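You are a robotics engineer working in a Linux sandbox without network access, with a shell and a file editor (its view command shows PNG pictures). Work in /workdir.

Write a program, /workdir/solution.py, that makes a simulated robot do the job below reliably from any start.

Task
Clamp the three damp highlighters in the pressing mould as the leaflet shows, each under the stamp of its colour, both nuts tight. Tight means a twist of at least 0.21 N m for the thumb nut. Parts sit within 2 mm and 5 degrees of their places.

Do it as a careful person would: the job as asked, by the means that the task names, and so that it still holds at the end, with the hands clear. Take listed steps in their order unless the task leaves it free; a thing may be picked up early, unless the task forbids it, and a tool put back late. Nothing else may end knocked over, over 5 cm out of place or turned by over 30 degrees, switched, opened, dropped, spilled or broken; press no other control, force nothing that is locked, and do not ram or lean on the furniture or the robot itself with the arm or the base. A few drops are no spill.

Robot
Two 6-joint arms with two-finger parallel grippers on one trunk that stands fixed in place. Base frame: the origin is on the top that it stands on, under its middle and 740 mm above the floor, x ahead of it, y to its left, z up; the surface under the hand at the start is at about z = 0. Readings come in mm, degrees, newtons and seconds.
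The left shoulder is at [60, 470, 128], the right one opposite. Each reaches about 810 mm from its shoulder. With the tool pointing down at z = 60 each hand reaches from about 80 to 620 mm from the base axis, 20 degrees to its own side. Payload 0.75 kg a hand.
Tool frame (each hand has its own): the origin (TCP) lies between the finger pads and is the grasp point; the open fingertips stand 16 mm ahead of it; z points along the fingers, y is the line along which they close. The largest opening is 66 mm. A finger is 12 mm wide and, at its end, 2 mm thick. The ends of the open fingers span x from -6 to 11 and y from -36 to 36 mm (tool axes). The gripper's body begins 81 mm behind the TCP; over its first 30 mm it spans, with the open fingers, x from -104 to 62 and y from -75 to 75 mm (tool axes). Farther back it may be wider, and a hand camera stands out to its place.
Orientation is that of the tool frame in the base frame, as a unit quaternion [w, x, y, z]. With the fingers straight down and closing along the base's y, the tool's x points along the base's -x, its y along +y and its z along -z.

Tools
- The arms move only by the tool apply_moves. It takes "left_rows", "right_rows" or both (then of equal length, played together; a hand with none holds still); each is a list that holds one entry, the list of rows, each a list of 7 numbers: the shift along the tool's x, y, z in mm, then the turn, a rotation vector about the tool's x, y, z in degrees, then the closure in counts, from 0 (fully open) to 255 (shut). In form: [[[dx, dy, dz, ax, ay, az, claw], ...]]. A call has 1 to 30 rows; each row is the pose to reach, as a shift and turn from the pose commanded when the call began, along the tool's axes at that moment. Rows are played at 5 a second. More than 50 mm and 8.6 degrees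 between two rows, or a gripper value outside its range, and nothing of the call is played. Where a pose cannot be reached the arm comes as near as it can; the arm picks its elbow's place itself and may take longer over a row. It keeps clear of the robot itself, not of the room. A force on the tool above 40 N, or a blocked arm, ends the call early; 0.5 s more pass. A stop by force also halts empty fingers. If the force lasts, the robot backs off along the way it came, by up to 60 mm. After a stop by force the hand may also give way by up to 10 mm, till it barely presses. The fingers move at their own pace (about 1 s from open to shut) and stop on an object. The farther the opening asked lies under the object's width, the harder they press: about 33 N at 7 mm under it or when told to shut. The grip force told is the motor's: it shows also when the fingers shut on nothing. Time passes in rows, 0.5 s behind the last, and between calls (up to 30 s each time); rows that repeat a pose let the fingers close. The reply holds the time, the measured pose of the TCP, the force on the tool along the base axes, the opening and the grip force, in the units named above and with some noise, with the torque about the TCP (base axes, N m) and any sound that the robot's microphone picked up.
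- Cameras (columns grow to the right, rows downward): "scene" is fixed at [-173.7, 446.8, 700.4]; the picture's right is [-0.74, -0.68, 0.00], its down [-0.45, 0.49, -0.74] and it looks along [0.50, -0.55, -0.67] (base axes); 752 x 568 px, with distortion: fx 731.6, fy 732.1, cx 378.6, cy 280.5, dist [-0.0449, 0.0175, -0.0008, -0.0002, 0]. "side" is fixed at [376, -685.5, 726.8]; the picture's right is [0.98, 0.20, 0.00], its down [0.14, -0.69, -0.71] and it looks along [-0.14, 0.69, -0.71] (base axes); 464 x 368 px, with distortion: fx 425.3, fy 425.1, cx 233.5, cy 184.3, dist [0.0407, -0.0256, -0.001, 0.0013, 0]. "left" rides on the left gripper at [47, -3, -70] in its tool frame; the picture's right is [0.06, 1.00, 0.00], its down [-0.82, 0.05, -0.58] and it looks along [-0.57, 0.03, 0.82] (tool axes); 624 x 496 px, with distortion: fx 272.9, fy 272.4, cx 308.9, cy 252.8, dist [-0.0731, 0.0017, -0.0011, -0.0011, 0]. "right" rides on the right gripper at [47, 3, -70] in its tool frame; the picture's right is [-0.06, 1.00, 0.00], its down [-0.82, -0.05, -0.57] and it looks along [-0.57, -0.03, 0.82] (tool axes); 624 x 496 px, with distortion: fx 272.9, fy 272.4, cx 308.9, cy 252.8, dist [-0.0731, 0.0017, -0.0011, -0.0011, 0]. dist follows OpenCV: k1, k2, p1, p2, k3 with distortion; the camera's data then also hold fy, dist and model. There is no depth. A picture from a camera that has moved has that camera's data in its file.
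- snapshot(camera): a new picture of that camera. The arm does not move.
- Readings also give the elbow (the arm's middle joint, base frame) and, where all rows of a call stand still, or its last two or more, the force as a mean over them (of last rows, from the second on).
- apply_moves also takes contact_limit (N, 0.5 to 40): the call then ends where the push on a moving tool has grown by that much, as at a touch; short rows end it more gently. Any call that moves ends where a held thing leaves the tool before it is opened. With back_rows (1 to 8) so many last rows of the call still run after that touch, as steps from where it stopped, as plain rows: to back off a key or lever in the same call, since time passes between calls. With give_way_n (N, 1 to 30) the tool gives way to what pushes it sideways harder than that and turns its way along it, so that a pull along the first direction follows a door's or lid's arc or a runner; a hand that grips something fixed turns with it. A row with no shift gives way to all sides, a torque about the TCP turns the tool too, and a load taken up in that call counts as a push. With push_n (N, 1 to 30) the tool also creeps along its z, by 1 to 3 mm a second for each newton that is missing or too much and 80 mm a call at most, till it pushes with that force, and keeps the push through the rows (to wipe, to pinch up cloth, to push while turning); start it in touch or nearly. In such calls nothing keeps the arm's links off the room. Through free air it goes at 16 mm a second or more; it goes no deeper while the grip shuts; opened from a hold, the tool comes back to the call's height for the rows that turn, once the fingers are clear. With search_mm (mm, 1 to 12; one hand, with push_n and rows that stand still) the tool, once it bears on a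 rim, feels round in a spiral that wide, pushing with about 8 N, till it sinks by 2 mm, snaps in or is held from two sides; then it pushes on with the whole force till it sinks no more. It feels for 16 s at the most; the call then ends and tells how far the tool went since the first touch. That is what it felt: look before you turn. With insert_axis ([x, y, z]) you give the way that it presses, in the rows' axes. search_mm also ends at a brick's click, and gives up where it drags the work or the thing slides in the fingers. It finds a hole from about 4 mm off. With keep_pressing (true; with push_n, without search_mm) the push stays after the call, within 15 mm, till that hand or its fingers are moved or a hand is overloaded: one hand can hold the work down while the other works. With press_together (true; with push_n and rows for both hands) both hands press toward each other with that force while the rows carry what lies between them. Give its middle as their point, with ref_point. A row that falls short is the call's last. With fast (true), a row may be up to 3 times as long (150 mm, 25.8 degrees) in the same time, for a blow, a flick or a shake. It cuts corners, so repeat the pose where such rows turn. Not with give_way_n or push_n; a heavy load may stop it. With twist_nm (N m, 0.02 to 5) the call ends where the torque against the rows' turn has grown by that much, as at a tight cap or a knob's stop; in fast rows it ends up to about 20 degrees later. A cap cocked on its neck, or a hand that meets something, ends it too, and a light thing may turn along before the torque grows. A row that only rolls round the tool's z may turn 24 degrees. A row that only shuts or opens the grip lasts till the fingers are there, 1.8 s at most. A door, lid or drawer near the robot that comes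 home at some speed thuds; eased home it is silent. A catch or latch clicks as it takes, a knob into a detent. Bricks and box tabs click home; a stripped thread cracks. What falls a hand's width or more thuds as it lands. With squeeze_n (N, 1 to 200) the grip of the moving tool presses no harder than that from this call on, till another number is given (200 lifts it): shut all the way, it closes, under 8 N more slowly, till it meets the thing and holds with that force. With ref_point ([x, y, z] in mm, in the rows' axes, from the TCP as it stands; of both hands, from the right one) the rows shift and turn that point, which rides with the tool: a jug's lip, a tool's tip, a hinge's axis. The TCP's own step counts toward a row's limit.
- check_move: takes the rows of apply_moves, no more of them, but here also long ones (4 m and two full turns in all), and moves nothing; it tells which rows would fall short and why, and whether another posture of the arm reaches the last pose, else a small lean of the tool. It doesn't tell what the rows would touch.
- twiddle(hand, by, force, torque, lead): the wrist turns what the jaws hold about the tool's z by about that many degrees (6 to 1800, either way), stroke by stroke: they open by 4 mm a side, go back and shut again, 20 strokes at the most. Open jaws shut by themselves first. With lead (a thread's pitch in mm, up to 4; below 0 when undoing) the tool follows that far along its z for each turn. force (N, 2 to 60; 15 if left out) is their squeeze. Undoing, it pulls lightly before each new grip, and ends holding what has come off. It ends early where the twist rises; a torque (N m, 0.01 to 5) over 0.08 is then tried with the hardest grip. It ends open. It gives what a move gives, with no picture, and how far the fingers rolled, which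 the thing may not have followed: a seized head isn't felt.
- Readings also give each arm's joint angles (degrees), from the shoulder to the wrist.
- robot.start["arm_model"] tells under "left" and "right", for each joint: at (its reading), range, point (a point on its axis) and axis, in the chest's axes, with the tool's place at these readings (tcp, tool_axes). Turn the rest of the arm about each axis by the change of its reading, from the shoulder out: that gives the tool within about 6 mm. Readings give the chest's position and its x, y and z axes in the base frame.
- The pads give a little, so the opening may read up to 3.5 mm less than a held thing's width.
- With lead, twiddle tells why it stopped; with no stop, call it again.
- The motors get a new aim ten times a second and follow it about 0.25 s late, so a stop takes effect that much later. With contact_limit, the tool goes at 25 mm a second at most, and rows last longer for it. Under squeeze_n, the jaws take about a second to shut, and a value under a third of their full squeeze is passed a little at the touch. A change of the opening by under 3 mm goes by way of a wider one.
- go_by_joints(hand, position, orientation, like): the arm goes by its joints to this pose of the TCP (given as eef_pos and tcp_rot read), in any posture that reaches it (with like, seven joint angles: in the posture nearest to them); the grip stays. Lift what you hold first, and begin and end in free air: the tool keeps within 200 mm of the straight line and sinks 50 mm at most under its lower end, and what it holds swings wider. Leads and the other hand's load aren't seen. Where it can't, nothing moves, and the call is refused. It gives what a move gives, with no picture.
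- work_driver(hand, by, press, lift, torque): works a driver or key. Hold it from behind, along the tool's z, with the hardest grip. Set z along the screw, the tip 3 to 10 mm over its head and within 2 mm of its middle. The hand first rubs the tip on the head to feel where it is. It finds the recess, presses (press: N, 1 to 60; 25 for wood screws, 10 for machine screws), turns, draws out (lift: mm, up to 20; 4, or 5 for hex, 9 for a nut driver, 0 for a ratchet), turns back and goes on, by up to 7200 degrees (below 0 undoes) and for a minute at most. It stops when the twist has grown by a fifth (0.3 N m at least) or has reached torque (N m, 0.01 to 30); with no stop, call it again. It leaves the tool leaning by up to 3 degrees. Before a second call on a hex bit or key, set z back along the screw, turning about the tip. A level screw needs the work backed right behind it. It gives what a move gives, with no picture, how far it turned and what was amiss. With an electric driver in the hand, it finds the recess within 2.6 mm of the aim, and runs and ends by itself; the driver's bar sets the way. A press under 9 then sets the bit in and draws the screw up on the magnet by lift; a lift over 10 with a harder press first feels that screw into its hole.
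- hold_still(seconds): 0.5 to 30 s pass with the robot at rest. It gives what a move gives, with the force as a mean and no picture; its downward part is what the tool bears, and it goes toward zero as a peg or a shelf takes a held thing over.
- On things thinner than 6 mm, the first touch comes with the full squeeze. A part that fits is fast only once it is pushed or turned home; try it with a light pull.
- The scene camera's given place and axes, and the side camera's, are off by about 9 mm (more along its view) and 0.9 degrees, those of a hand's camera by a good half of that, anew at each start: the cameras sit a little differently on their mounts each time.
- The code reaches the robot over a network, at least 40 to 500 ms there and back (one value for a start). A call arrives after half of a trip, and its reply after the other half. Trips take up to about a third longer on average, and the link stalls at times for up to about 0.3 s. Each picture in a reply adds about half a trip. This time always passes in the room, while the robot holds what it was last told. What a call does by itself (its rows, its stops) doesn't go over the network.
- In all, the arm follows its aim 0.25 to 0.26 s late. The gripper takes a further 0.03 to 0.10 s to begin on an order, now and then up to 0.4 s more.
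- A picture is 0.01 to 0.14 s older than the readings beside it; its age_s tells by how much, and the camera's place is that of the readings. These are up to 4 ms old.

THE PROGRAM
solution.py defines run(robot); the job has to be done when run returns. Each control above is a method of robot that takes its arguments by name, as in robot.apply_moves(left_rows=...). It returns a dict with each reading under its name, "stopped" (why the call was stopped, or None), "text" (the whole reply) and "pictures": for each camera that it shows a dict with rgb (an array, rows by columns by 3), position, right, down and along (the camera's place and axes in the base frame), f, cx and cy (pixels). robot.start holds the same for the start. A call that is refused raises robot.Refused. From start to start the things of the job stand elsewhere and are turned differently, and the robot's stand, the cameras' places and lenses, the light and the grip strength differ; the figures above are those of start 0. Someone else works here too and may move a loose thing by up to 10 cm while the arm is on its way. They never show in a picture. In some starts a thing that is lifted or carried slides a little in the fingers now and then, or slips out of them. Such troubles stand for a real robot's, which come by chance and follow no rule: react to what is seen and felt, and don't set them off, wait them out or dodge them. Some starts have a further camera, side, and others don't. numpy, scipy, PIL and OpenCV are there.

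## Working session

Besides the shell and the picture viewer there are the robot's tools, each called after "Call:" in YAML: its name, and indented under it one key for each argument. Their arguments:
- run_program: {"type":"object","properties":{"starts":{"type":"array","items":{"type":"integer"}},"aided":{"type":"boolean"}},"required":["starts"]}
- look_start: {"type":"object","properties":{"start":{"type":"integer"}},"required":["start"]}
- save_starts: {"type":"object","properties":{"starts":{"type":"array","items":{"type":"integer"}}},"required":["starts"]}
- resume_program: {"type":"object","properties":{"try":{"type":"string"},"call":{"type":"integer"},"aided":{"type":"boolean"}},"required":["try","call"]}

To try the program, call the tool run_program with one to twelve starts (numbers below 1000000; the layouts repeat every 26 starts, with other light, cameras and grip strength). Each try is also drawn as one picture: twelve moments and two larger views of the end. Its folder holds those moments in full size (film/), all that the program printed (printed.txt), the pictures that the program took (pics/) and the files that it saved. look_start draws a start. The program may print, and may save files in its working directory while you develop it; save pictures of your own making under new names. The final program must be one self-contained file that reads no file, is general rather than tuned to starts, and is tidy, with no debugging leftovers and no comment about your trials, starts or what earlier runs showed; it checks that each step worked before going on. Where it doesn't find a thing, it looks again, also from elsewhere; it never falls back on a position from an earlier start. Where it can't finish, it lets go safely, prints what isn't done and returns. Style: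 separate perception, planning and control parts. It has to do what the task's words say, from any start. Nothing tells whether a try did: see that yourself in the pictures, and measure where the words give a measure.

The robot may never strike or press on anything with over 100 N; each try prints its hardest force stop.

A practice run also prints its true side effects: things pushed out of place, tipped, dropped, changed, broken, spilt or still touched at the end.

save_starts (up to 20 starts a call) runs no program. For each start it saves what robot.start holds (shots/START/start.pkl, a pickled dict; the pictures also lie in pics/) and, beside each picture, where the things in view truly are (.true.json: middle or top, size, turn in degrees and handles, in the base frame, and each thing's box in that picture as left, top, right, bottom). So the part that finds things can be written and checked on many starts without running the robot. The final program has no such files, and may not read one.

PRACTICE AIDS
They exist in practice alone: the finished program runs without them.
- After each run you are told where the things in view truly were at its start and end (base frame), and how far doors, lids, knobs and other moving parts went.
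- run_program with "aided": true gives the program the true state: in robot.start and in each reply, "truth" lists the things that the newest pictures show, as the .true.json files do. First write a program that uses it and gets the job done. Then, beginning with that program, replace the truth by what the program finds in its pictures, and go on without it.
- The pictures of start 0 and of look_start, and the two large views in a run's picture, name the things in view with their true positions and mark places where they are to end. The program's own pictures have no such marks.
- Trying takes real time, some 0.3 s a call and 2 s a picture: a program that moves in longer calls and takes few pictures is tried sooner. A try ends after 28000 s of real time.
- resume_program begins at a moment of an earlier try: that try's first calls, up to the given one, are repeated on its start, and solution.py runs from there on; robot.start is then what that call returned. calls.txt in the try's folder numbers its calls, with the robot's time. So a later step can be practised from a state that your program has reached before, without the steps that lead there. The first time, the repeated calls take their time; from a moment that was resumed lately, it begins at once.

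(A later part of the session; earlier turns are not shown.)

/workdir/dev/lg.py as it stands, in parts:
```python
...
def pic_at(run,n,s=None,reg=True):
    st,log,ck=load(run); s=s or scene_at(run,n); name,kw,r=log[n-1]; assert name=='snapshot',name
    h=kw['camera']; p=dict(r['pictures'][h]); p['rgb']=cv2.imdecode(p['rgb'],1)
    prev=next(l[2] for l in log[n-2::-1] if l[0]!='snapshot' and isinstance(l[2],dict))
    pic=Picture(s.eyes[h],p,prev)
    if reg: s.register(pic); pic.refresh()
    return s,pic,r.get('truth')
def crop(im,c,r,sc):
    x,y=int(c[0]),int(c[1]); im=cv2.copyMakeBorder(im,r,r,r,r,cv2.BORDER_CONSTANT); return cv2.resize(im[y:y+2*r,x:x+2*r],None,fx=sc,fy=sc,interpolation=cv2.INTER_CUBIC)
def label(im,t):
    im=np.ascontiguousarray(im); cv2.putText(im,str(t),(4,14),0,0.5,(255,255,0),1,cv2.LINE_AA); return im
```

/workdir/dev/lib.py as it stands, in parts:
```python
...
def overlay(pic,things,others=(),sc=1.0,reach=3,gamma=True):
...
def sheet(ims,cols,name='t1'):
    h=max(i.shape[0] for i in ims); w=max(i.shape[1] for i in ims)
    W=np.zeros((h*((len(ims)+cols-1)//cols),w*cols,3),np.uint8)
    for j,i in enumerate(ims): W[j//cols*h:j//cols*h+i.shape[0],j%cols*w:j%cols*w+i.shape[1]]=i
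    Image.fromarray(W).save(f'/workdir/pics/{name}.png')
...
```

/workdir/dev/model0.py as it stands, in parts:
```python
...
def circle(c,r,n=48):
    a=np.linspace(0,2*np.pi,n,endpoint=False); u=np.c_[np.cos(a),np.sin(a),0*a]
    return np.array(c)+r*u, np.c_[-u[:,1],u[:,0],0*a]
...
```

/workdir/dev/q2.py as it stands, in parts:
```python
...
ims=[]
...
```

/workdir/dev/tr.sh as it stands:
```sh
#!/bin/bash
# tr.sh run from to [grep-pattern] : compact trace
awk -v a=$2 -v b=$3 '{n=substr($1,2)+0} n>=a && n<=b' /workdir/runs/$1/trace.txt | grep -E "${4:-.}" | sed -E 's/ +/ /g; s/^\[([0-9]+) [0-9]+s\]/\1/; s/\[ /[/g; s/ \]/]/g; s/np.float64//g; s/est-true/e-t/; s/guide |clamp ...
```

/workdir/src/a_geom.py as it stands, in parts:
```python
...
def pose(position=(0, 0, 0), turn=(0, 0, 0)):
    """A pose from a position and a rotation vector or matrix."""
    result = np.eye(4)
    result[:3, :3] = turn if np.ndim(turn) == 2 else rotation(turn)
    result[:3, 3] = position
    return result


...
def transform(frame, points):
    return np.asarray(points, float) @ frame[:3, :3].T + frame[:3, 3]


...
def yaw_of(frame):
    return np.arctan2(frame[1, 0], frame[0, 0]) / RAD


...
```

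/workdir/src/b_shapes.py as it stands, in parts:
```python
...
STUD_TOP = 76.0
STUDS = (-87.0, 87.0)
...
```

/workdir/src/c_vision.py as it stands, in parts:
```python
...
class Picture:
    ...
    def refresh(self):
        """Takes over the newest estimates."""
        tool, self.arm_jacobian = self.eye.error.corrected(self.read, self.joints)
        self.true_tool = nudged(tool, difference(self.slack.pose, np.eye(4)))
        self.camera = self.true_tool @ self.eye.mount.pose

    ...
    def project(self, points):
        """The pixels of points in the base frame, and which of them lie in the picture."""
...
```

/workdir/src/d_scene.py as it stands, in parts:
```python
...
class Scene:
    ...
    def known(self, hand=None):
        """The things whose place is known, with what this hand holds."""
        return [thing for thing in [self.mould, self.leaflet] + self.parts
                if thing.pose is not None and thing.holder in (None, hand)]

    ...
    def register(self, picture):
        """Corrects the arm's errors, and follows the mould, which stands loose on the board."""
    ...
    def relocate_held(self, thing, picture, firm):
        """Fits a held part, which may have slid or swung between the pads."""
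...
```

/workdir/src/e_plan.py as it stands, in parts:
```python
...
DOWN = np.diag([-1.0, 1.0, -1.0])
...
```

```bash
cd /workdir; cat src/a_geom.py src/b_shapes.py
```

```text
"""Clamps three highlighter pans in the pressing mould.

Order of work, as on the leaflet: pans, guide plate, stamps, clamp bar, thumb nuts.
Lengths are in millimetres and angles in degrees; a pose is a 4 x 4 matrix.
"""
import itertools
from dataclasses import dataclass

import cv2
import numpy as np
from scipy import ndimage
from scipy.linalg import block_diag

# --------------------------------------------------------------------------------------
# Geometry
# --------------------------------------------------------------------------------------

RAD = np.pi / 180
UP = np.array([0.0, 0.0, 1.0])


def unit(v):
    return v / np.maximum(np.linalg.norm(v, axis=-1, keepdims=True), 1e-12)


def wrap(angle, period=360.0):
    return (angle + period / 2) % period - period / 2


def rotation(vector):
    """The matrix of a rotation vector."""
    return cv2.Rodrigues(np.asarray(vector, float) * RAD)[0]


def rotation_vector(matrix):
    half = np.array([matrix[2, 1] - matrix[1, 2], matrix[0, 2] - matrix[2, 0],
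                     matrix[1, 0] - matrix[0, 1]]) / 2
    cosine = (np.trace(matrix) - 1) / 2
    if cosine < -0.99:
        return cv2.Rodrigues(np.ascontiguousarray(matrix))[0].ravel() / RAD
    return unit(half) * np.arctan2(np.linalg.norm(half), cosine) / RAD


def pose(position=(0, 0, 0), turn=(0, 0, 0)):
    """A pose from a position and a rotation vector or matrix."""
    result = np.eye(4)
    result[:3, :3] = turn if np.ndim(turn) == 2 else rotation(turn)
    result[:3, 3] = position
    return result


def level_pose(x, y, z, yaw=0.0):
    return pose((x, y, z), (0, 0, yaw))


def quaternion_pose(position, quaternion):
    w, axis = quaternion[0], np.array(quaternion[1:], float)
    return pose(position, unit(axis) * 2 * np.arctan2(np.linalg.norm(axis), w) / RAD)


def inverse(frame):
    return pose(-frame[:3, :3].T @ frame[:3, 3], frame[:3, :3].T)


def transform(frame, points):
    return np.asarray(points, float) @ frame[:3, :3].T + frame[:3, 3]


def nudged(frame, change):
    """The pose shifted by change[:3] and turned about its origin by change[3:] (outer axes)."""
    return pose(frame[:3, 3] + change[:3], rotation(change[3:]) @ frame[:3, :3])


def shifted(frame, x=0.0, y=0.0, z=0.0):
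    return pose((x, y, z)) @ frame


def difference(goal, frame):
    """The change for which nudged(frame, change) is the goal."""
    return np.r_[goal[:3, 3] - frame[:3, 3], rotation_vector(goal[:3, :3] @ frame[:3, :3].T)]


def yaw_of(frame):
    return np.arctan2(frame[1, 0], frame[0, 0]) / RAD


def tilt_of(frame):
    return np.arccos(np.clip(frame[2, 2], -1, 1)) / RAD


def distance(first, second):
    return float(np.linalg.norm(first[:3, 3] - second[:3, 3]))


def box_corners(low, high):
    return np.array(list(itertools.product(*zip(low, high))), float)


class Kinematics:
    """The chain of one arm, as the motors' readings describe it."""

    def __init__(self, start, hand):
        model = start["arm_model"][hand]
        chest = pose(start["chest position"], np.array(start["chest axes"], float).T)
        self.used = [j for j, axis in enumerate(model["axis"]) if any(axis)]
        self.home = np.array(model["at"], float)[self.used]
        self.limits = np.array(model["range"], float)[self.used]
        self.axes = unit(np.array(model["axis"], float)[self.used]) @ chest[:3, :3].T
        self.points = transform(chest, np.array(model["point"], float)[self.used])
        left, _, right = np.linalg.svd(np.array(model["tool_axes"], float).T)
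        self.tool = chest @ pose(model["tcp"], left @ right)
        self.shoulder, elbow, wrist = self.points[[1, 2, 4]]
        self.length = np.linalg.norm(elbow - self.shoulder) + np.linalg.norm(wrist - elbow)
        self.wrist_in_tool = transform(inverse(self.tool), wrist)
        self.roll_sense = np.sign(self.axes[5] @ self.tool[:3, 2])

    def chain(self, joints):
        """The tool's pose, and a point on each joint's axis with its direction."""
        turn, shift = np.eye(3), np.zeros(3)
        points, axes = np.empty((6, 3)), np.empty((6, 3))
        for j, (axis, point) in enumerate(zip(self.axes, self.points)):
            points[j], axes[j] = turn @ point + shift, turn @ axis
            turn = turn @ rotation(axis * (joints[j] - self.home[j]))
            shift = points[j] - turn @ point
        return pose(shift, turn) @ self.tool, points, axes

    def forward(self, joints):
        return self.chain(joints)[0]

    def jacobian(self, joints):
        tool, points, axes = self.chain(joints)
        return tool, np.vstack([np.cross(axes, tool[:3, 3] - points).T * RAD, axes.T])

    def solve(self, goal, joints):
        """The joints near the given ones that bring the tool to the goal."""
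        joints = np.array(joints, float)
        for _ in range(40):
            tool, jacobian = self.jacobian(joints)
            error = difference(goal, tool)
            step = np.linalg.solve(jacobian.T @ jacobian + 1e-4 * np.eye(6), jacobian.T @ error)
            largest = np.abs(step).max()
            joints += step * min(1.0, 20.0 / max(largest, 1e-9))
            if largest < 1e-3:
                break
        return joints

    def spare_reach(self, tool):
        """By how much the arm is short of being stretched straight at this tool pose."""
        return self.length - np.linalg.norm(transform(tool, self.wrist_in_tool) - self.shoulder)


# --------------------------------------------------------------------------------------
# What the things look like
# --------------------------------------------------------------------------------------


def ramp(values, zero, one):
    return np.clip((values - zero) / (one - zero), 0, 1)


def brightest(colours):
    return np.maximum(np.maximum(colours[..., 0], colours[..., 1]), colours[..., 2])


def hue(colours):
    """Red over green and green over blue, as logarithms; the grey board has (0, 0)."""
    logs = np.log(colours + 0.04)
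    return logs[..., 0] - logs[..., 1], logs[..., 1] - logs[..., 2]


def tint(angle, tolerance, faint, full):
    """A colour by its direction from grey; glare may wash it out down to faint."""
    def likeness(colours):
        red, yellow = hue(colours)
        return (ramp(np.abs(np.arctan2(yellow, red) / RAD - angle), tolerance + 5, tolerance - 3)
                * ramp(np.hypot(red, yellow), faint, full) * ramp(brightest(colours), 0.25, 0.45))
    return likeness


def greyness(colours):
    return ramp(np.hypot(*hue(colours)), 0.22, 0.12)


def whiteness(colours):
    return greyness(colours) * ramp(colours[..., 2], 1.25, 1.7)


def darkness(colours):
    return ramp(brightest(colours), 0.9, 0.5)


def gloom(colours):
    return ramp(np.log(brightest(colours) + 0.02), -0.3, -1.8)


def blueness(colours):
    return ramp(sum(hue(colours)), -0.18, -0.4) * ramp(colours[..., 2], 0.4, 0.7)


@dataclass(frozen=True, eq=False)
class Material:
    """likeness tells it from afar; contrast mixes r, g, b so that it is higher inside."""
    likeness: object
    contrast: tuple
    profile: str = "step"


GREY = Material(greyness, (-1.5, 0, 1.5))
WHITE = Material(whiteness, (0, 0, 1))
BLACK = Material(darkness, (-0.6, -0.6, -0.6))
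HOLE = Material(gloom, (-1, -1, -1))
BLUE = Material(blueness, (-1.4, 0, 1.4))
TINTS = {"gold": Material(tint(68, 9, 0.38, 0.52), (1, 0, -1)),
         "rose": Material(tint(-8, 16, 0.12, 0.26), (1.2, -1.2, 0)),
         "bronze": Material(tint(39, 12, 0.17, 0.32), (1.9, -2.1, 0.2))}
LIT = Material(None, (0.4, 0.4, 0.6))
METAL = Material(None, (0.4, 0.4, 0.4), "any step")
GROOVE = Material(None, (0.4, 0.4, 0.4), "line")


@dataclass(frozen=True)
class Area:
    """A rectangle with rounded corners in a thing's own x, y."""
    half_x: float
    half_y: float
    corner: float = 0.0
    x: float = 0.0
    y: float = 0.0

    def distance(self, points):
        """Negative inside."""
        along = np.abs(points[..., 0] - self.x) - self.half_x + self.corner
        across = np.abs(points[..., 1] - self.y) - self.half_y + self.corner
        return (np.hypot(np.maximum(along, 0), np.maximum(across, 0))
                + np.minimum(np.maximum(along, across), 0) - self.corner)

    def outline(self, spacing):
        """Points round it and the outward directions there; corners are left out."""
        if self.corner == self.half_x == self.half_y:
            angles = np.linspace(0, 2 * np.pi, max(16, int(6.3 * self.corner / spacing)), False)
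            outward = np.c_[np.cos(angles), np.sin(angles)]
            return self.corner * outward + (self.x, self.y), outward
        points, outward = [], []
        half = np.array([self.half_x, self.half_y])
        for normal in np.array([(1, 0), (0, 1), (-1, 0), (0, -1)]):
            along = normal[::-1]
            length = abs(half @ along) - self.corner - 2
            for step in np.linspace(-length, length, max(3, int(2 * length / spacing))):
                points.append(half * normal + step * along + (self.x, self.y))
                outward.append(normal)
        return np.array(points), np.array(outward, float)


def disc(radius, x=0.0):
    return Area(radius, radius, radius, x)


@dataclass(frozen=True)
class Pierced:
    """An area with holes in it."""
    area: Area
    holes: tuple

    def distance(self, points):
        return np.max([self.area.distance(points)]
                      + [-hole.distance(points) for hole in self.holes], axis=0)


@dataclass
class Edge:
    """Points of an edge; side says on which side of the thing it shows (near, far, both)."""
    points: np.ndarray
    tangents: np.ndarray
    outward: np.ndarray
    material: Material
    side: str = "both"


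def rim(area, z, material, side="both", spacing=3.0, hole=False):
    points, outward = area.outline(spacing)
    outward = np.c_[outward, np.zeros(len(points))] * (-1 if hole else 1)
    return Edge(np.c_[points, np.full(len(points), z)], np.cross(UP, outward), outward,
                material, side)


def silhouette(area, low, high, material, spacing=3.0):
    return [rim(area, high, material, "far", spacing), rim(area, low, material, "near", spacing)]


def block_edges(area, low, high, material, spacing=3.0):
    """A block's outline finds it; its top's rim, lit better than its walls, tells its place."""
    return [rim(area, high, material, "far", spacing), rim(area, high, LIT, "near", spacing),
            rim(area, low, Material(material.likeness, None), "near", spacing)]


def straight(start, end, outward, count, material):
    start, end = np.array(start, float), np.array(end, float)
    return Edge(np.linspace(start, end, count), np.tile(unit(end - start), (count, 1)),
                np.tile(np.array(outward, float), (count, 1)), material)


@dataclass
class Patch:
    """The band between two distances from an area's outline, where a material is (or is not)."""
    area: Area
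    z: float
    material: Material
    weight: float = 1.0
    band: tuple = (-1e3, -1.5)


@dataclass
class Shape:
    """A kind of thing. Its frame lies in the middle of its underside, x along its length."""
    footprint: Area
    height: float
    edges: list
    patches: list
    solids: list
    yaws: tuple = (0,)   # the turns in which it is searched for


BOARD_TOP = 8.0
MOULD_TOP = 16.0
POCKET_FLOOR = 13.5
STUD_TOP = 76.0
STUDS = (-87.0, 87.0)
POCKETS = {"gold": -52.0, "rose": 0.0, "bronze": 52.0}
LEAFLET_LEAN = np.tan(27 * RAD)


def board_shape():
    area = Area(280, 140, 14)
    return Shape(area, BOARD_TOP, silhouette(area, 0, BOARD_TOP, GREY, 9.0),
                 [Patch(area, BOARD_TOP, GREY, 1, (-45, 0)), Patch(area, 0, GREY, -1, (0, 35))],
                 [], range(0, 180, 5))


def mould_shape():
    area = Area(105, 42)
    edges, patches = [rim(area, MOULD_TOP + 0.2, METAL, spacing=6.0)], []
    for colour, x in POCKETS.items():
        label = Area(21, 5, 0, x, -35)
        edges += [rim(label, MOULD_TOP + 0.4, TINTS[colour]),
                  rim(disc(22.4, x), MOULD_TOP + 0.2, GROOVE, spacing=5.0, hole=True)]
        patches += [Patch(label, MOULD_TOP, TINTS[colour], 1 / 3, (-1e3, 0)),
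                    Patch(label, MOULD_TOP, TINTS[colour], -1 / 3, (4, 10))]
    solids = [(area, 0, MOULD_TOP)] + [(disc(4, x), MOULD_TOP, STUD_TOP) for x in STUDS]
    return Shape(area, STUD_TOP, edges, patches, solids, range(0, 360, 5))


def pan_shape(colour):
    area, powder, material = disc(22), disc(21.5), TINTS[colour]
    return Shape(area, 8, [rim(powder, 8, material, spacing=2.0)],
                 [Patch(powder, 8, material), Patch(powder, 8, material, -1, (3, 9))],
                 [(area, 0, 8)])


def stamp_shape(colour):
    area, knob, material = disc(21), disc(10.65), TINTS[colour]
    edges = [rim(knob, 32, Material(material.likeness, (0.7, 0.7, 0.7), "any colour"), "far", 1.5),
             rim(knob, 10.3, material, "near", 1.5), rim(area, 9.6, METAL, spacing=4.0)]
    return Shape(area, 32, edges,
                 [Patch(knob, 32, material, 0.5), Patch(knob, 20, material, 0.5),
                  Patch(knob, 20, material, -1, (7, 14))],
                 [(area, 0, 10), (knob, 10, 32)])


def plate_shape():
    area, wells = Area(99, 28), [disc(22.87, x) for x in POCKETS.values()]
    holes = wells + [disc(4.87, x) for x in STUDS]
    edges = [rim(area, 12, WHITE, "far", 4.0), rim(area, 12, LIT, "near", 4.0)]
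    edges += [rim(hole, 12, WHITE, "far", hole=True) for hole in holes]
    patches = [Patch(area, 12, WHITE, 0.5, (-6, -1)), Patch(area, 12, WHITE, -0.4, (5, 14))]
    for well in wells:
        patches += [Patch(well, 12, WHITE, 0.5 / 3, (1, 5)),
                    Patch(well, 12, WHITE, -0.6 / 3, (-1e3, -6))]
    return Shape(area, 12, edges, patches, [(Pierced(area, tuple(wells)), 0, 12)], range(0, 180, 5))


def bar_shape():
    area = Area(99, 13)
    edges = block_edges(area, 0, 10, BLUE, 4.0)
    edges += [rim(disc(4.5, x), 10, BLUE, "far", hole=True) for x in STUDS]
    patches = [Patch(area, 10, BLUE), Patch(area, 5, BLUE, -0.7, (6, 14))]
    patches += [Patch(disc(8, x), 5, BLUE, -0.3, (-1e3, 0)) for x in (-112, 112)]
    return Shape(area, 10, edges, patches, [(area, 0, 10)], range(0, 180, 5))


def nut_shape():
    area, hole = disc(14.35), disc(4.27)
    edges = [rim(area, 16.6, BLACK, "far", 2.0), rim(hole, 17, HOLE, spacing=0.8),
             rim(disc(14.1), 5.2, Material(None, BLACK.contrast), "near", 3.0)]
    return Shape(area, 17, edges,
                 [Patch(area, 17, BLACK, 0.4), Patch(area, 8, BLACK, 0.3),
                  Patch(area, 8, BLACK, -0.7, (7, 14)),
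                  Patch(hole, 17, HOLE, 1, (-1e3, -1)), Patch(hole, 17, HOLE, -1, (2, 8))],
                 [(area, 0, 17)])


def leaflet_shape():
    """It leans back from its front edge, which is its x axis."""
    def at(x, z):
        return x, LEAFLET_LEAN * z, z

    edges = [straight(at(-200, 2), at(200, 2), (0, -1, 0), 50, WHITE)]
    edges += [straight(at(x, 8), at(x, 150), (x / 210, 0, 0), 20, WHITE) for x in (-210, 210)]
    patches = [Patch(Area(210, 8, 0, 0, -12), 0, WHITE, -0.5, (-1e3, 0))]
    for z in (12, 60):
        patches += [Patch(Area(210, 6, 0, 0, at(0, z)[1]), z, WHITE, 0.5, (-1e3, 0))]
        patches += [Patch(Area(15, 6, 0, x, at(0, z)[1]), z, WHITE, -0.12, (-1e3, 0))
                    for x in (-228, 228)]
    solids = [(Area(210, 100 - at(0, z)[1] / 2, 0, 0, 100 + at(0, z)[1] / 2), z, z + 14)
              for z in range(0, 265, 14)]
    return Shape(Area(210, 5), 265, edges, patches, solids, range(-120, -59, 2))


def pedestal_shape():
    return Shape(disc(16), 7, [], [], [(disc(16), 0, 7)])


def post_shape():
    return Shape(disc(52), 700, [], [], [(disc(52), 0, 45), (disc(42), 45, 100),
                                         (disc(25), 100, 700)])


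def foot_shape():
    return Shape(disc(112), 130, [], [], [(disc(112), 0, 30), (disc(70), 30, 130)])


FINGERTIP = np.array([4.0, 0.0, 17.3])
FINGER_HULL = np.array([(9.4, -0.3, 16), (-1, -0.3, 16), (25, 4, -40), (25, 27, -40),
                        (27, 45, -58), (-29, 6, -70), (-29, 60, -70)])


def finger_shape(side):
    """The outer, inner and end edge of a finger in the tool's axes, with its pad at y = 0."""
    lines = [((9.80, 0.60, 14), (15.83, 13.74, -16), (1, 0, 1), 24),
             ((-1.93, 0.01, 13), (-15.58, 3.46, -29), (0, -1, 0), 24),
             ((7.40, -0.19, 16), (1.05, -0.23, 16), (0, -1, 0), 8)]
    edges = [straight(*np.array(line[:3]) * (1, side, 1), line[3], BLACK) for line in lines]
    return Shape(Area(6, 1), 0, edges, [], [])
```

```bash
cd /workdir; W=190 dev/tr.sh 015_start5 88 175 | head -120
```

```text
88 move right 17 [403.4 -7.5 103.1] err [-1.7 1.6 0.4 -0.3 0.1 -0.2] F [-0.1, -0.5, 1.8]
89 reloc plate 1.00 [403.3 -8. 8.2] yaw 89.9 tilt [-0.2 -0.] | e-t [3.3 2. 0.2] ttilt 0 tz [8.0, 20.0]
90 move right 3 [403.2 -7.1 51.7] err [-1.2 1.1 2.3 0.2 -0.2 0.1] F [1.1, 1.3, 2.2]
91 reloc plate 1.00 [403.2 -7.9 8.1] yaw 89.9 tilt [-0.4 -0.] | e-t [3.2 2.1 0.1] ttilt 0 tz [8.0, 20.0]
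92 move right 3 [403.1 -7.1 42.7] err [-1.7 -0. -0.9 0.1 0.1 0.2] F [0.8, 0.7, 1.7]
93 move right 4 [403.1 -7.1 29.9] err [-0.5 0.4 0.3 0.2 -0.1 -0.1] F [0.2, 0.8, 1.3]
94 nudge right True err [0.3 0.3 0.5] [0.1 -0.2 -0.1] F [-3.0, -3.2, 0.4]
96 move right 2 [403.3 -6.7 42.2] err [-0.7 -0.4 -1.8 -0.1 0.3 0.1] F [0.2, -0.2, -3.8]
97 held plate 0.95 [-3.5 0.1 -19.5] yaw 0.0 tilt [7. -0.5] w 55.70 | e-t [3.2 1.7 -0.1] ttilt 0 tz [21.0, 33.0]
98 move right 13 [297.9 -6.9 118.1] err [0.4 1. -0.2 -0. 0.1 0.1] F [3.2, 5.5, -0.9]
99 held plate 0.90 [-4.2 0.1 -19.4] yaw 0.0 tilt [6.8 -0.7] w 55.70 | e-t [3. 1.1 0.5] ttilt 0 tz [97.0, 110.0]
100 move right 2 [297.9 -6. 111.] err [-0.1 0.7 0.1 -0. 0.2 0.2] F [-0.1, 0.5, 1.0]
101 held plate 0.92 [-4.2 0.1 -19.4] yaw 0.0 tilt [6.8 -0.8] w 55.70 | e-t [2.7 1.8 0.7] ttilt 0 tz [89.0, 103.0]
102 nudge right True err [0.6 0.2 -2.4] [-0.6 0.3 -0.2] F [-2.6, -5.6, -2.2]
103 nudge right True err [-0.1 -0.1 -0.8] [-0.6 0.4 0.1] F [1.6, 2.4, -2.7]
104 nudge right True err [0. 0.9 3.3] [-0.7 0.6 0.2] F [-3.3, -8.0, 3.1]
105 held plate 0.89 [-4. 0.2 -19.4] yaw 0.1 tilt [5.8 -0.9] w 55.70 | e-t [3.2 1.1 0.5] ttilt 1 tz [82.0, 95.0]
105 PROBE plate beside 1.09 over entry -0.34 F [-3.3, -8.0, 3.1]
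106 move right 2 [297.8 -5.9 111.] err [0.6 0.6 -0. 0. 0.1 0.2] F [-1.1, -1.7, -4.1]
107 held plate 0.92 [-4.1 0.1 -19.4] yaw 0.1 tilt [5.8 -1.] w 55.70 | e-t [3.5 0.8 0.4] ttilt 0 tz [90.0, 103.0]
108 nudge right True err [0.3 0.4 0.3] [-0.4 0.1 -0.1] F [0.6, -0.4, -0.5]
109 nudge right False err [0.1 -0. 0.] [-0.4 0.1 0.] F [0.9, 0.9, -1.2]
110 nudge right True err [0.6 0.1 2.4] [-0.8 0.2 0.4] F [-0.5, -1.5, 1.7]
111 held plate 0.89 [-4. 0.2 -19.5] yaw 0.1 tilt [5.8 -0.9] w 55.70 | e-t [2.8 1.2 1.] ttilt 1 tz [79.0, 95.0]
111 PROBE plate beside 1.20 over entry -1.11 F [-0.5, -1.5, 1.7]
112 move right 3 [297.8 -5.9 111.] err [0.5 0.1 0. 0.1 -0.1 -0.] F [2.4, 4.9, -2.9]
113 held plate 0.90 [-4.1 0.1 -19.4] yaw 0.1 tilt [5.8 -1.] w 55.70 | e-t [3.5 1.1 0.6] ttilt 0 tz [90.0, 103.0]
114 nudge right True err [-0.7 -1.4 -2.] [-0.7 0.5 0.1] F [-2.0, -3.5, -1.2]
115 nudge right True err [-0.1 -0.2 -0.2] [-0.3 0.2 -0.2] F [2.1, 3.2, -1.1]
116 nudge right True err [0.9 0.5 4.2] [-0.3 0.2 0.1] F [-2.2, -6.1, 2.8]
117 held plate 0.89 [-3.8 0.2 -19.6] yaw 0.1 tilt [5.2 -0.7] w 55.70 | e-t [2.6 0.9 0.5] ttilt 0 tz [83.0, 95.0]
117 PROBE plate beside 1.29 over entry -0.36 F [-2.2, -6.1, 2.8]
118 move right 2 [297.8 -6. 111.1] err [0.2 -0.5 0.1 -0.2 0. 0.2] F [0.6, 1.1, -4.4]
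119 held plate 0.88 [-3.8 0.2 -19.6] yaw 0.1 tilt [5.2 -0.6] w 55.70 | e-t [3.3 1.4 0.7] ttilt 0 tz [90.0, 104.0]
120 nudge right True err [0.7 0.1 -0.7] [-0.2 0.1 0.] F [-1.3, -3.2, -0.7]
121 nudge right False err [-0.6 -0. -0.8] [-0.3 0.4 -0.1] F [0.1, 0.5, -0.8]
122 nudge right False err [-0.6 -0. -0.8] [-0.3 0.4 -0.1] F [1.4, 2.6, -0.3]
123 nudge right False err [-0.5 -0.1 -0.7] [-0.3 0.4 -0.1] F [-0.2, 3.0, -1.0]
124 nudge right True err [0.5 0.4 3.5] [-0.4 0.3 -0.1] F [-2.1, -4.4, 4.6]
125 held plate 0.92 [-3.8 0.2 -19.5] yaw 0.2 tilt [4.3 -0.7] w 55.70 | e-t [3.4 1.4 0.9] ttilt 0 tz [82.0, 95.0]
125 PROBE plate beside 0.51 over entry -0.82 F [-2.1, -4.4, 4.6]
126 move right 2 [297.9 -5.6 111.] err [-0.5 -0.6 0.5 0.2 0.2 0.1] F [-0.6, 0.1, -2.9]
127 held plate 0.93 [-3.8 0.1 -19.5] yaw 0.2 tilt [4.3 -0.9] w 55.70 | e-t [2.5 1.5 1.1] ttilt 0 tz [91.0, 104.0]
128 nudge right True err [0.6 1.1 3.] [0.5 0.2 0.2] F [0.1, 0.8, 0.7]
129 nudge right True err [-0.2 -1. -0.1] [-0.1 0.3 0.1] F [-2.1, -3.5, -1.6]
130 nudge right False err [0.4 0.5 -0.1] [0.2 0.2 -0.2] F [1.7, 3.4, -0.3]
131 nudge right False err [-0.1 -0.3 -0.3] [-0. 0.4 0.1] F [1.9, 2.1, -1.2]
132 nudge right True err [-0.2 0.2 3.1] [-0.1 0.5 0.1] F [-1.5, -3.8, 5.8]
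133 held plate 0.91 [-3.8 0.1 -19.5] yaw 0.2 tilt [3.9 -0.7] w 55.70 | e-t [3. 1.4 0.8] ttilt 0 tz [82.0, 94.0]
133 PROBE plate beside 0.46 over entry -0.94 F [-1.5, -3.8, 5.8]
133 SETBACK the plate does not go in
134 move right 12 [393. -5.5 41.7] err [0.1 -0.5 -1.8 0.1 0. -0.2] F [0.6, 0.7, 0.3]
135 held plate 0.98 [-3. 0.1 -19.6] yaw 0.2 tilt [4.2 -0.5] w 55.70 | e-t [3.2 2.2 0.2] ttilt 0 tz [18.0, 31.0]
136 move right 2 [393. -6.3 31.8] err [-0.8 -0. -1.1 -0.4 -0.1 -0.1] F [0.8, 1.0, 1.4]
137 nudge right True err [-0.2 -0.7 0.4] [-0.5 -0.1 0.1] F [-4.9, -6.3, 1.3]
139 move right 5 [392.9 -6.8 63.3] err [0.8 -0.3 1.2 -0.1 -0.2 -0.] F [1.1, -0.6, -2.5]
140 reloc plate 0.99 [393. -8.2 8.2] yaw 89.9 tilt [-0.1 0.] | e-t [3. 1.8 0.2] ttilt 0 tz [8.0, 20.0]
140 choose plate right lean 0 spot None
142 move right 5 [387.7 -12.5 102.5] err [0.6 1.5 0.1 0.5 -0. -0.1] F [-2.6, -3.7, -0.1]
143 reloc plate 1.00 [392.8 -8.3 8.4] yaw 89.8 tilt [-0.2 0.1] | e-t [2.8 1.7 0.4] ttilt 0 tz [8.0, 20.0]
144 move right 3 [392.8 -5.3 51.7] err [-1.8 1.2 2.7 -0. -0.2 -0.2] F [1.6, 1.1, 1.3]
145 reloc plate 1.00 [392.9 -8.5 8.4] yaw 89.9 tilt [-0.2 0.1] | e-t [2.9 1.5 0.4] ttilt 0 tz [8.0, 20.0]
146 move right 3 [392.8 -5.5 42.7] err [-0.2 0.4 0.5 0.1 0.1 -0.2] F [1.1, 0.1, 2.4]
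147 move right 4 [392.8 -5.5 29.9] err [0.2 -0.9 0.6 -0. 0. 0.1] F [1.2, 1.6, 2.0]
148 nudge right True err [0.5 0. -0.1] [0.1 0. 0.1] F [-0.8, -0.1, 1.3]
150 move right 2 [392.9 -5.3 41.5] err [-1.1 -1.5 -0.7 -0.3 0.3 0.] F [-0.2, -0.1, -4.3]
151 held plate 1.00 [-3.3 0. -19.1] yaw -0.1 tilt [0.2 -0.] w 55.60 | e-t [2.7 2. 0.8] ttilt 0 tz [21.0, 34.0]
152 move right 12 [297.7 -5. 117.3] err [0.8 -0.6 -0.3 -0.3 -0. 0.2] F [4.1, 7.7, -0.2]
153 held plate 0.93 [-4.1 0.1 -19.] yaw -0.1 tilt [-0. -0.2] w 55.60 | e-t [3.2 1.1 1.1] ttilt 0 tz [97.0, 110.0]
154 move right 2 [297.8 -3.8 110.3] err [0.4 -1. -1.7 -0.3 0.2 0.2] F [0.3, -0.2, 0.3]
155 held plate 0.91 [-4.1 0.1 -19.] yaw -0.2 tilt [-0. -0.2] w 55.60 | e-t [2.3 1.2 0.6] ttilt 1 tz [88.0, 102.0]
156 nudge right True err [1.3 0.7 1.4] [0.1 0.1 0.1] F [-0.3, 1.1, 1.5]
157 nudge right True err [-0.4 -0.6 -1.5] [-0.5 0.5 -0.1] F [0.1, 0.3, 0.1]
158 nudge right True err [0.3 0.7 -1.5] [-0.1 0.4 0.1] F [2.0, 2.8, -1.9]
159 nudge right True err [-0.3 -0.2 -1.] [-0.2 0.8 0.1] F [0.1, 1.1, -2.1]
160 nudge right True err [0.1 0.1 3.1] [-0.4 0.9 0.] F [-2.2, -5.7, 3.1]
161 held plate 0.93 [-4. 0.1 -19.] yaw -0.1 tilt [-0.8 -0.3] w 55.60 | e-t [3. 1.1 0.8] ttilt 1 tz [82.0, 94.0]
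161 PROBE plate beside 0.31 over entry -0.96 F [-2.2, -5.7, 3.1]
162 move right 2 [297.8 -3.8 110.2] err [-0.8 0.4 1.2 0. 0. 0.2] F [0.7, -0.5, -3.6]
163 held plate 0.94 [-4.1 0.1 -19.] yaw -0.1 tilt [-0.8 -0.3] w 55.60 | e-t [3.1 1.2 0.7] ttilt 0 tz [92.0, 104.0]
164 nudge right True err [-0.3 0.7 1.5] [0. -0. -0.3] F [0.8, 0.1, 0.9]
165 nudge right True err [-0.1 0.4 0.] [-0.2 -0. 0.1] F [-0.5, -1.4, 0.9]
166 nudge right True err [-0.4 -0.5 -1.6] [-1.2 0.4 0.1] F [-0.9, -3.8, -1.3]
167 held plate 0.94 [-4. 0.1 -19.] yaw -0.1 tilt [-0.9 -0.1] w 55.60 | e-t [3.3 1.5 1.] ttilt 2 tz [75.0, 92.0]
167 PROBE plate beside 0.92 over entry -4.41 F [-0.9, -3.8, -1.3]
168 move right 4 [297.8 -3.8 86.9] err [-0.1 -0.7 -0.9 -0.3 -0. -0.1] F [3.4, 7.0, -0.8]
169 move right 5 [297.8 -3.8 75.] err [0.3 -0.3 -0.3 -0.1 0.2 -0.1] F [0.3, 0.9, 1.5]
170 move right 5 [297.8 -3.8 63.1] err [-0.5 -0.8 -1. -0.4 0.2 0.1] F [1.3, 1.7, 0.4]
171 move right 5 [297.8 -3.8 51.2] err [-0.4 -1.2 0.6 -0.1 -0.1 -0.] F [1.8, 3.0, 2.0]
172 nudge right False err [-0.5 -0.9 -1.1] [-0.1 -0.1 -0.] F [-0.3, -0.3, -2.2]
173 nudge right True err [-0.2 -0.8 0.7] [-0.1 -0.2 0.] F [-1.2, -2.9, 2.4]
175 move right 5 [297. -4.5 77.7] err [-0.5 -0.1 1.7 0.1 0.1 -0.1] F [0.5, -0.4, -3.0]
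```

View /workdir/start0/pics/000_scene.png

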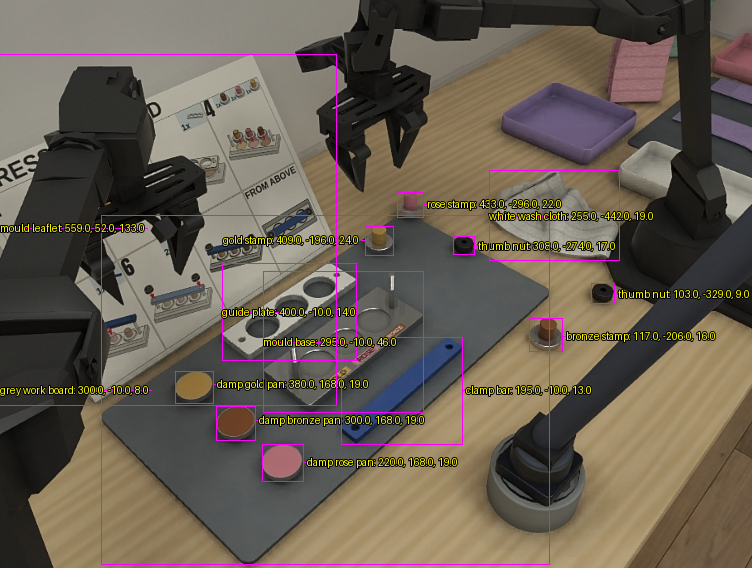

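```bash
cd /workdir; cat dev/q2.py; cat > dev/q3.py <<'E'
exec(open('/workdir/dev/lg.py').read())
run=sys.argv[1]; ims=[]
for n in map(int,sys.argv[2].split(',')):
    s,pic,tr=pic_at(run,n)
    im=np.clip(pic.rgb/pic.eye.grey*80,0,255).astype(np.uint8)
    for x in STUDS:
        P=transform(s.mould.pose,[(x,0,STUD_TOP)]); u=pic.project(P)[0][0]
        c=crop(im,u,32,5); o=np.array([int(u[0])-32,int(u[1])-32])
        a=np.linspace(0,6.28,16)
        for v in pic.project(transform(s.mould.pose,np.c_[x+4*np.cos(a),4*np.sin(a),0*a+STUD_TOP]))[0]:
            cv2.circle(c,tuple(np.round(((v-o+.5)*5-.5)*16).astype(int)),16,(255,0,0),-1,cv2.LINE_AA,4)
        ims.append(label(c,f'{n} {x}'))
    print(n,[(t['name'],t['centre'],t.get('turn')) for t in tr if 'plate' in t['name'] or 'mould base' in t['name']],s.mould.pose[:3,3],yaw_of(s.mould.pose))
sheet(ims,4)
E
python3 dev/q3.py 015_start5 101,105,111,117,125,133,161,167
```

```text
exec(open('/workdir/dev/lg.py').read())
ims=[]
for a in sys.argv[1:]:
    run,ns=a.split(':')
    for n in ns.split(','):
        held=n[0]=='h'; n=int(n[1:])
        s,pic,tr=pic_at(run,n); t=s.stamps['gold']
        if held: t.holder=pic.eye.hand; t.pose=pose(turn=DOWN)@pose((-3,0,-28.5))
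        else: t.pose=s.mould.pose@pose((-52,0,21.5))
        s.register(pic); r=s.relocate_held(t,pic,False) if held else s.refine(t,[pic],(3,3,2,3,3,2),4); pic.refresh()
        P=pose(turn=DOWN)@t.pose if held else inverse(s.mould.pose)@t.pose
        print(n,round(r,2),P[:3,3],P[:2,2]/RAD)
        c=pic.project(transform(t.place(pic),[(0,0,20)]))[0][0]; sc=2.4; R=82
        im=overlay(pic,[t],s.known(pic.eye.hand),sc); ims.append(label(crop(im,c*sc,int(R*sc),1),n))
sheet(ims,4)
101 [('guide plate', [295.0, -9.0, 96.0], None), ('mould base', [295.0, -10.0, 46.0], None)] [297.94  -7.69   8.27] -90.17133198995138
105 [('guide plate', [295.0, -8.0, 89.0], None), ('mould base', [295.0, -10.0, 46.0], None)] [297.86  -7.8    8.27] -90.20520183108879
111 [('guide plate', [296.0, -9.0, 87.0], None), ('mould base', [295.0, -10.0, 46.0], None)] [298.04  -7.74   8.26] -90.10103434573193
117 [('guide plate', [296.0, -8.0, 89.0], None), ('mould base', [295.0, -10.0, 46.0], None)] [297.79  -7.88   8.26] -90.06288063449632
125 [('guide plate', [295.0, -9.0, 88.0], None), ('mould base', [295.0, -10.0, 46.0], None)] [298.02  -7.76   8.26] -90.13364173231523
133 [('guide plate', [295.0, -9.0, 88.0], None), ('mould base', [295.0, -10.0, 46.0], None)] [297.96  -7.82   8.26] -90.10982151841093
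161 [('guide plate', [295.0, -9.0, 88.0], None), ('mould base', [295.0, -10.0, 46.0], None)] [297.95  -7.89   8.26] -90.13841688254286
167 [('guide plate', [294.0, -10.0, 83.0], None), ('mould base', [295.0, -10.0, 46.0], None)] [298.07  -7.79   8.26] -90.10635909181286
```

View /workdir/pics/t1.png

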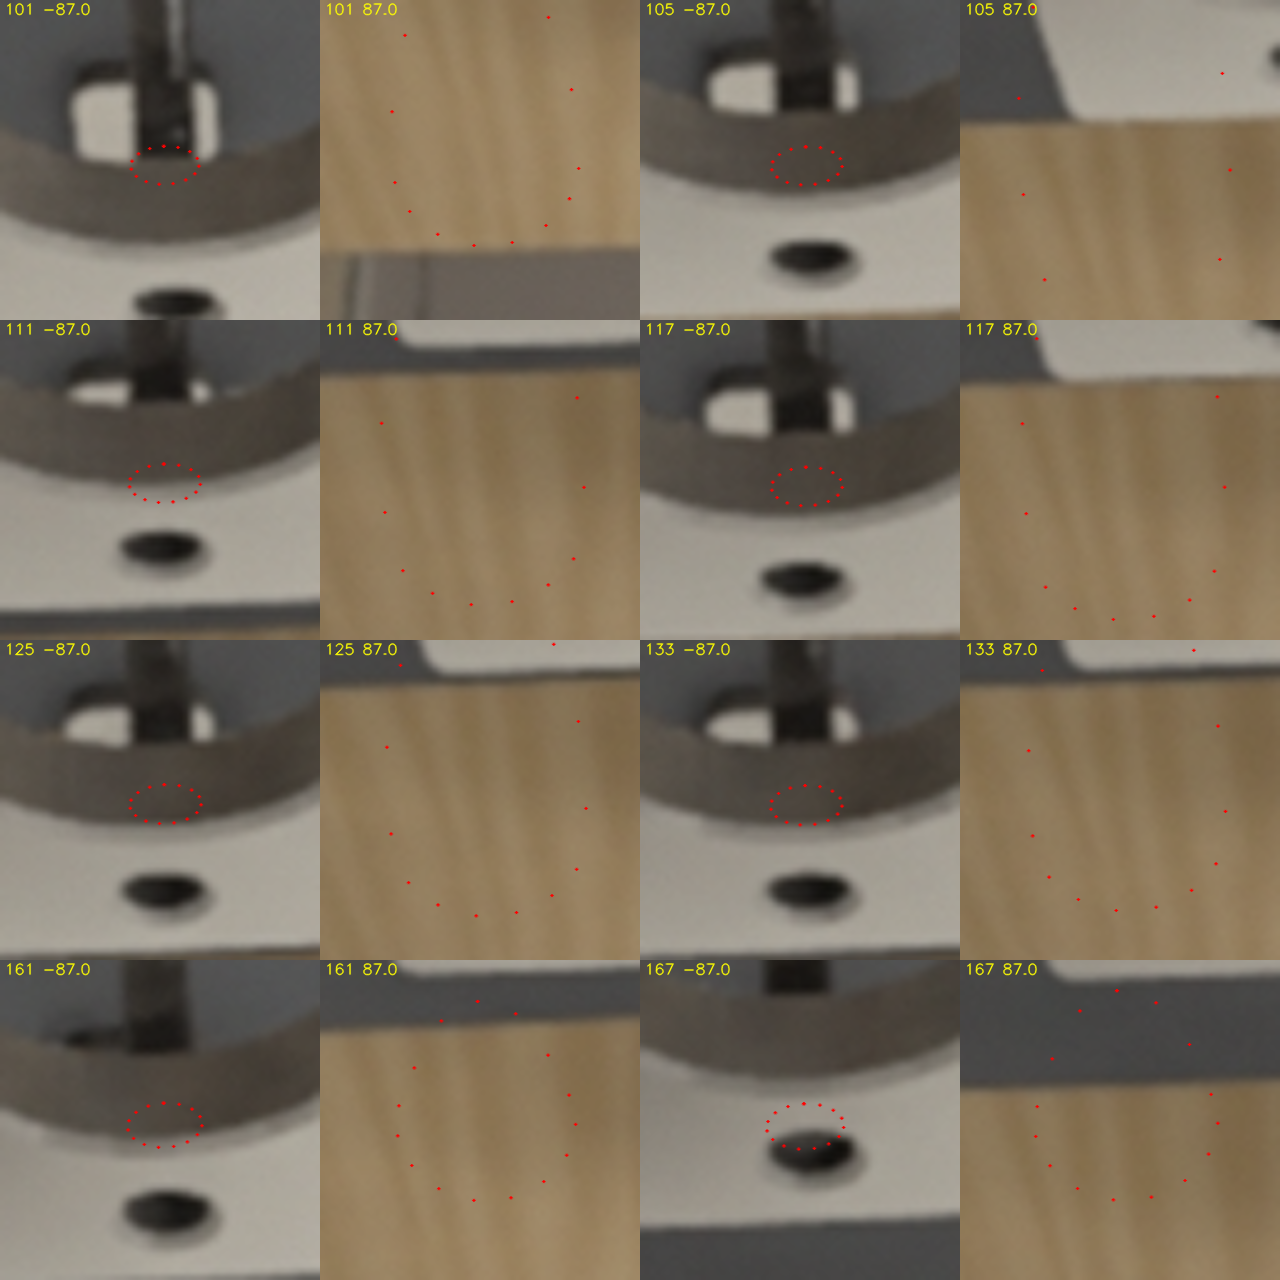

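```bash
cd /workdir; cat > dev/q3.py <<'E'
exec(open('/workdir/dev/lg.py').read())
run=sys.argv[1]; ims=[]
for n in map(int,sys.argv[2].split(',')):
    s,pic,tr=pic_at(run,n)
    t=s.plate; t.holder=pic.eye.hand; t.pose=pose(turn=DOWN)@pose((-4,0,-19.3),(0,float(sys.argv[3]),0))
    s.register(pic); r=s.relocate_held(t,pic,False); pic.refresh()
    im=overlay(pic,[t,s.mould],s.known(pic.eye.hand),1.5)
    ims.append(label(im,n)); print(n,r,(pose(turn=DOWN)@t.pose)[:3,3], pic.project(transform(s.mould.pose,[(x,0,STUD_TOP) for x in STUDS])))
sheet(ims,2)
E
python3 dev/q3.py 015_start5 101,133 5
```

```text
101 0.9186991869918699 [ -4.17   0.14 -19.42] (array([[ 319.38,  324.37],
       [ 285.76, -150.67]]), array([ True, False]))
133 0.9098360655737705 [ -3.76   0.14 -19.5 ] (array([[ 321.79,  342.51],
       [ 285.35, -159.08]]), array([ True, False]))
```

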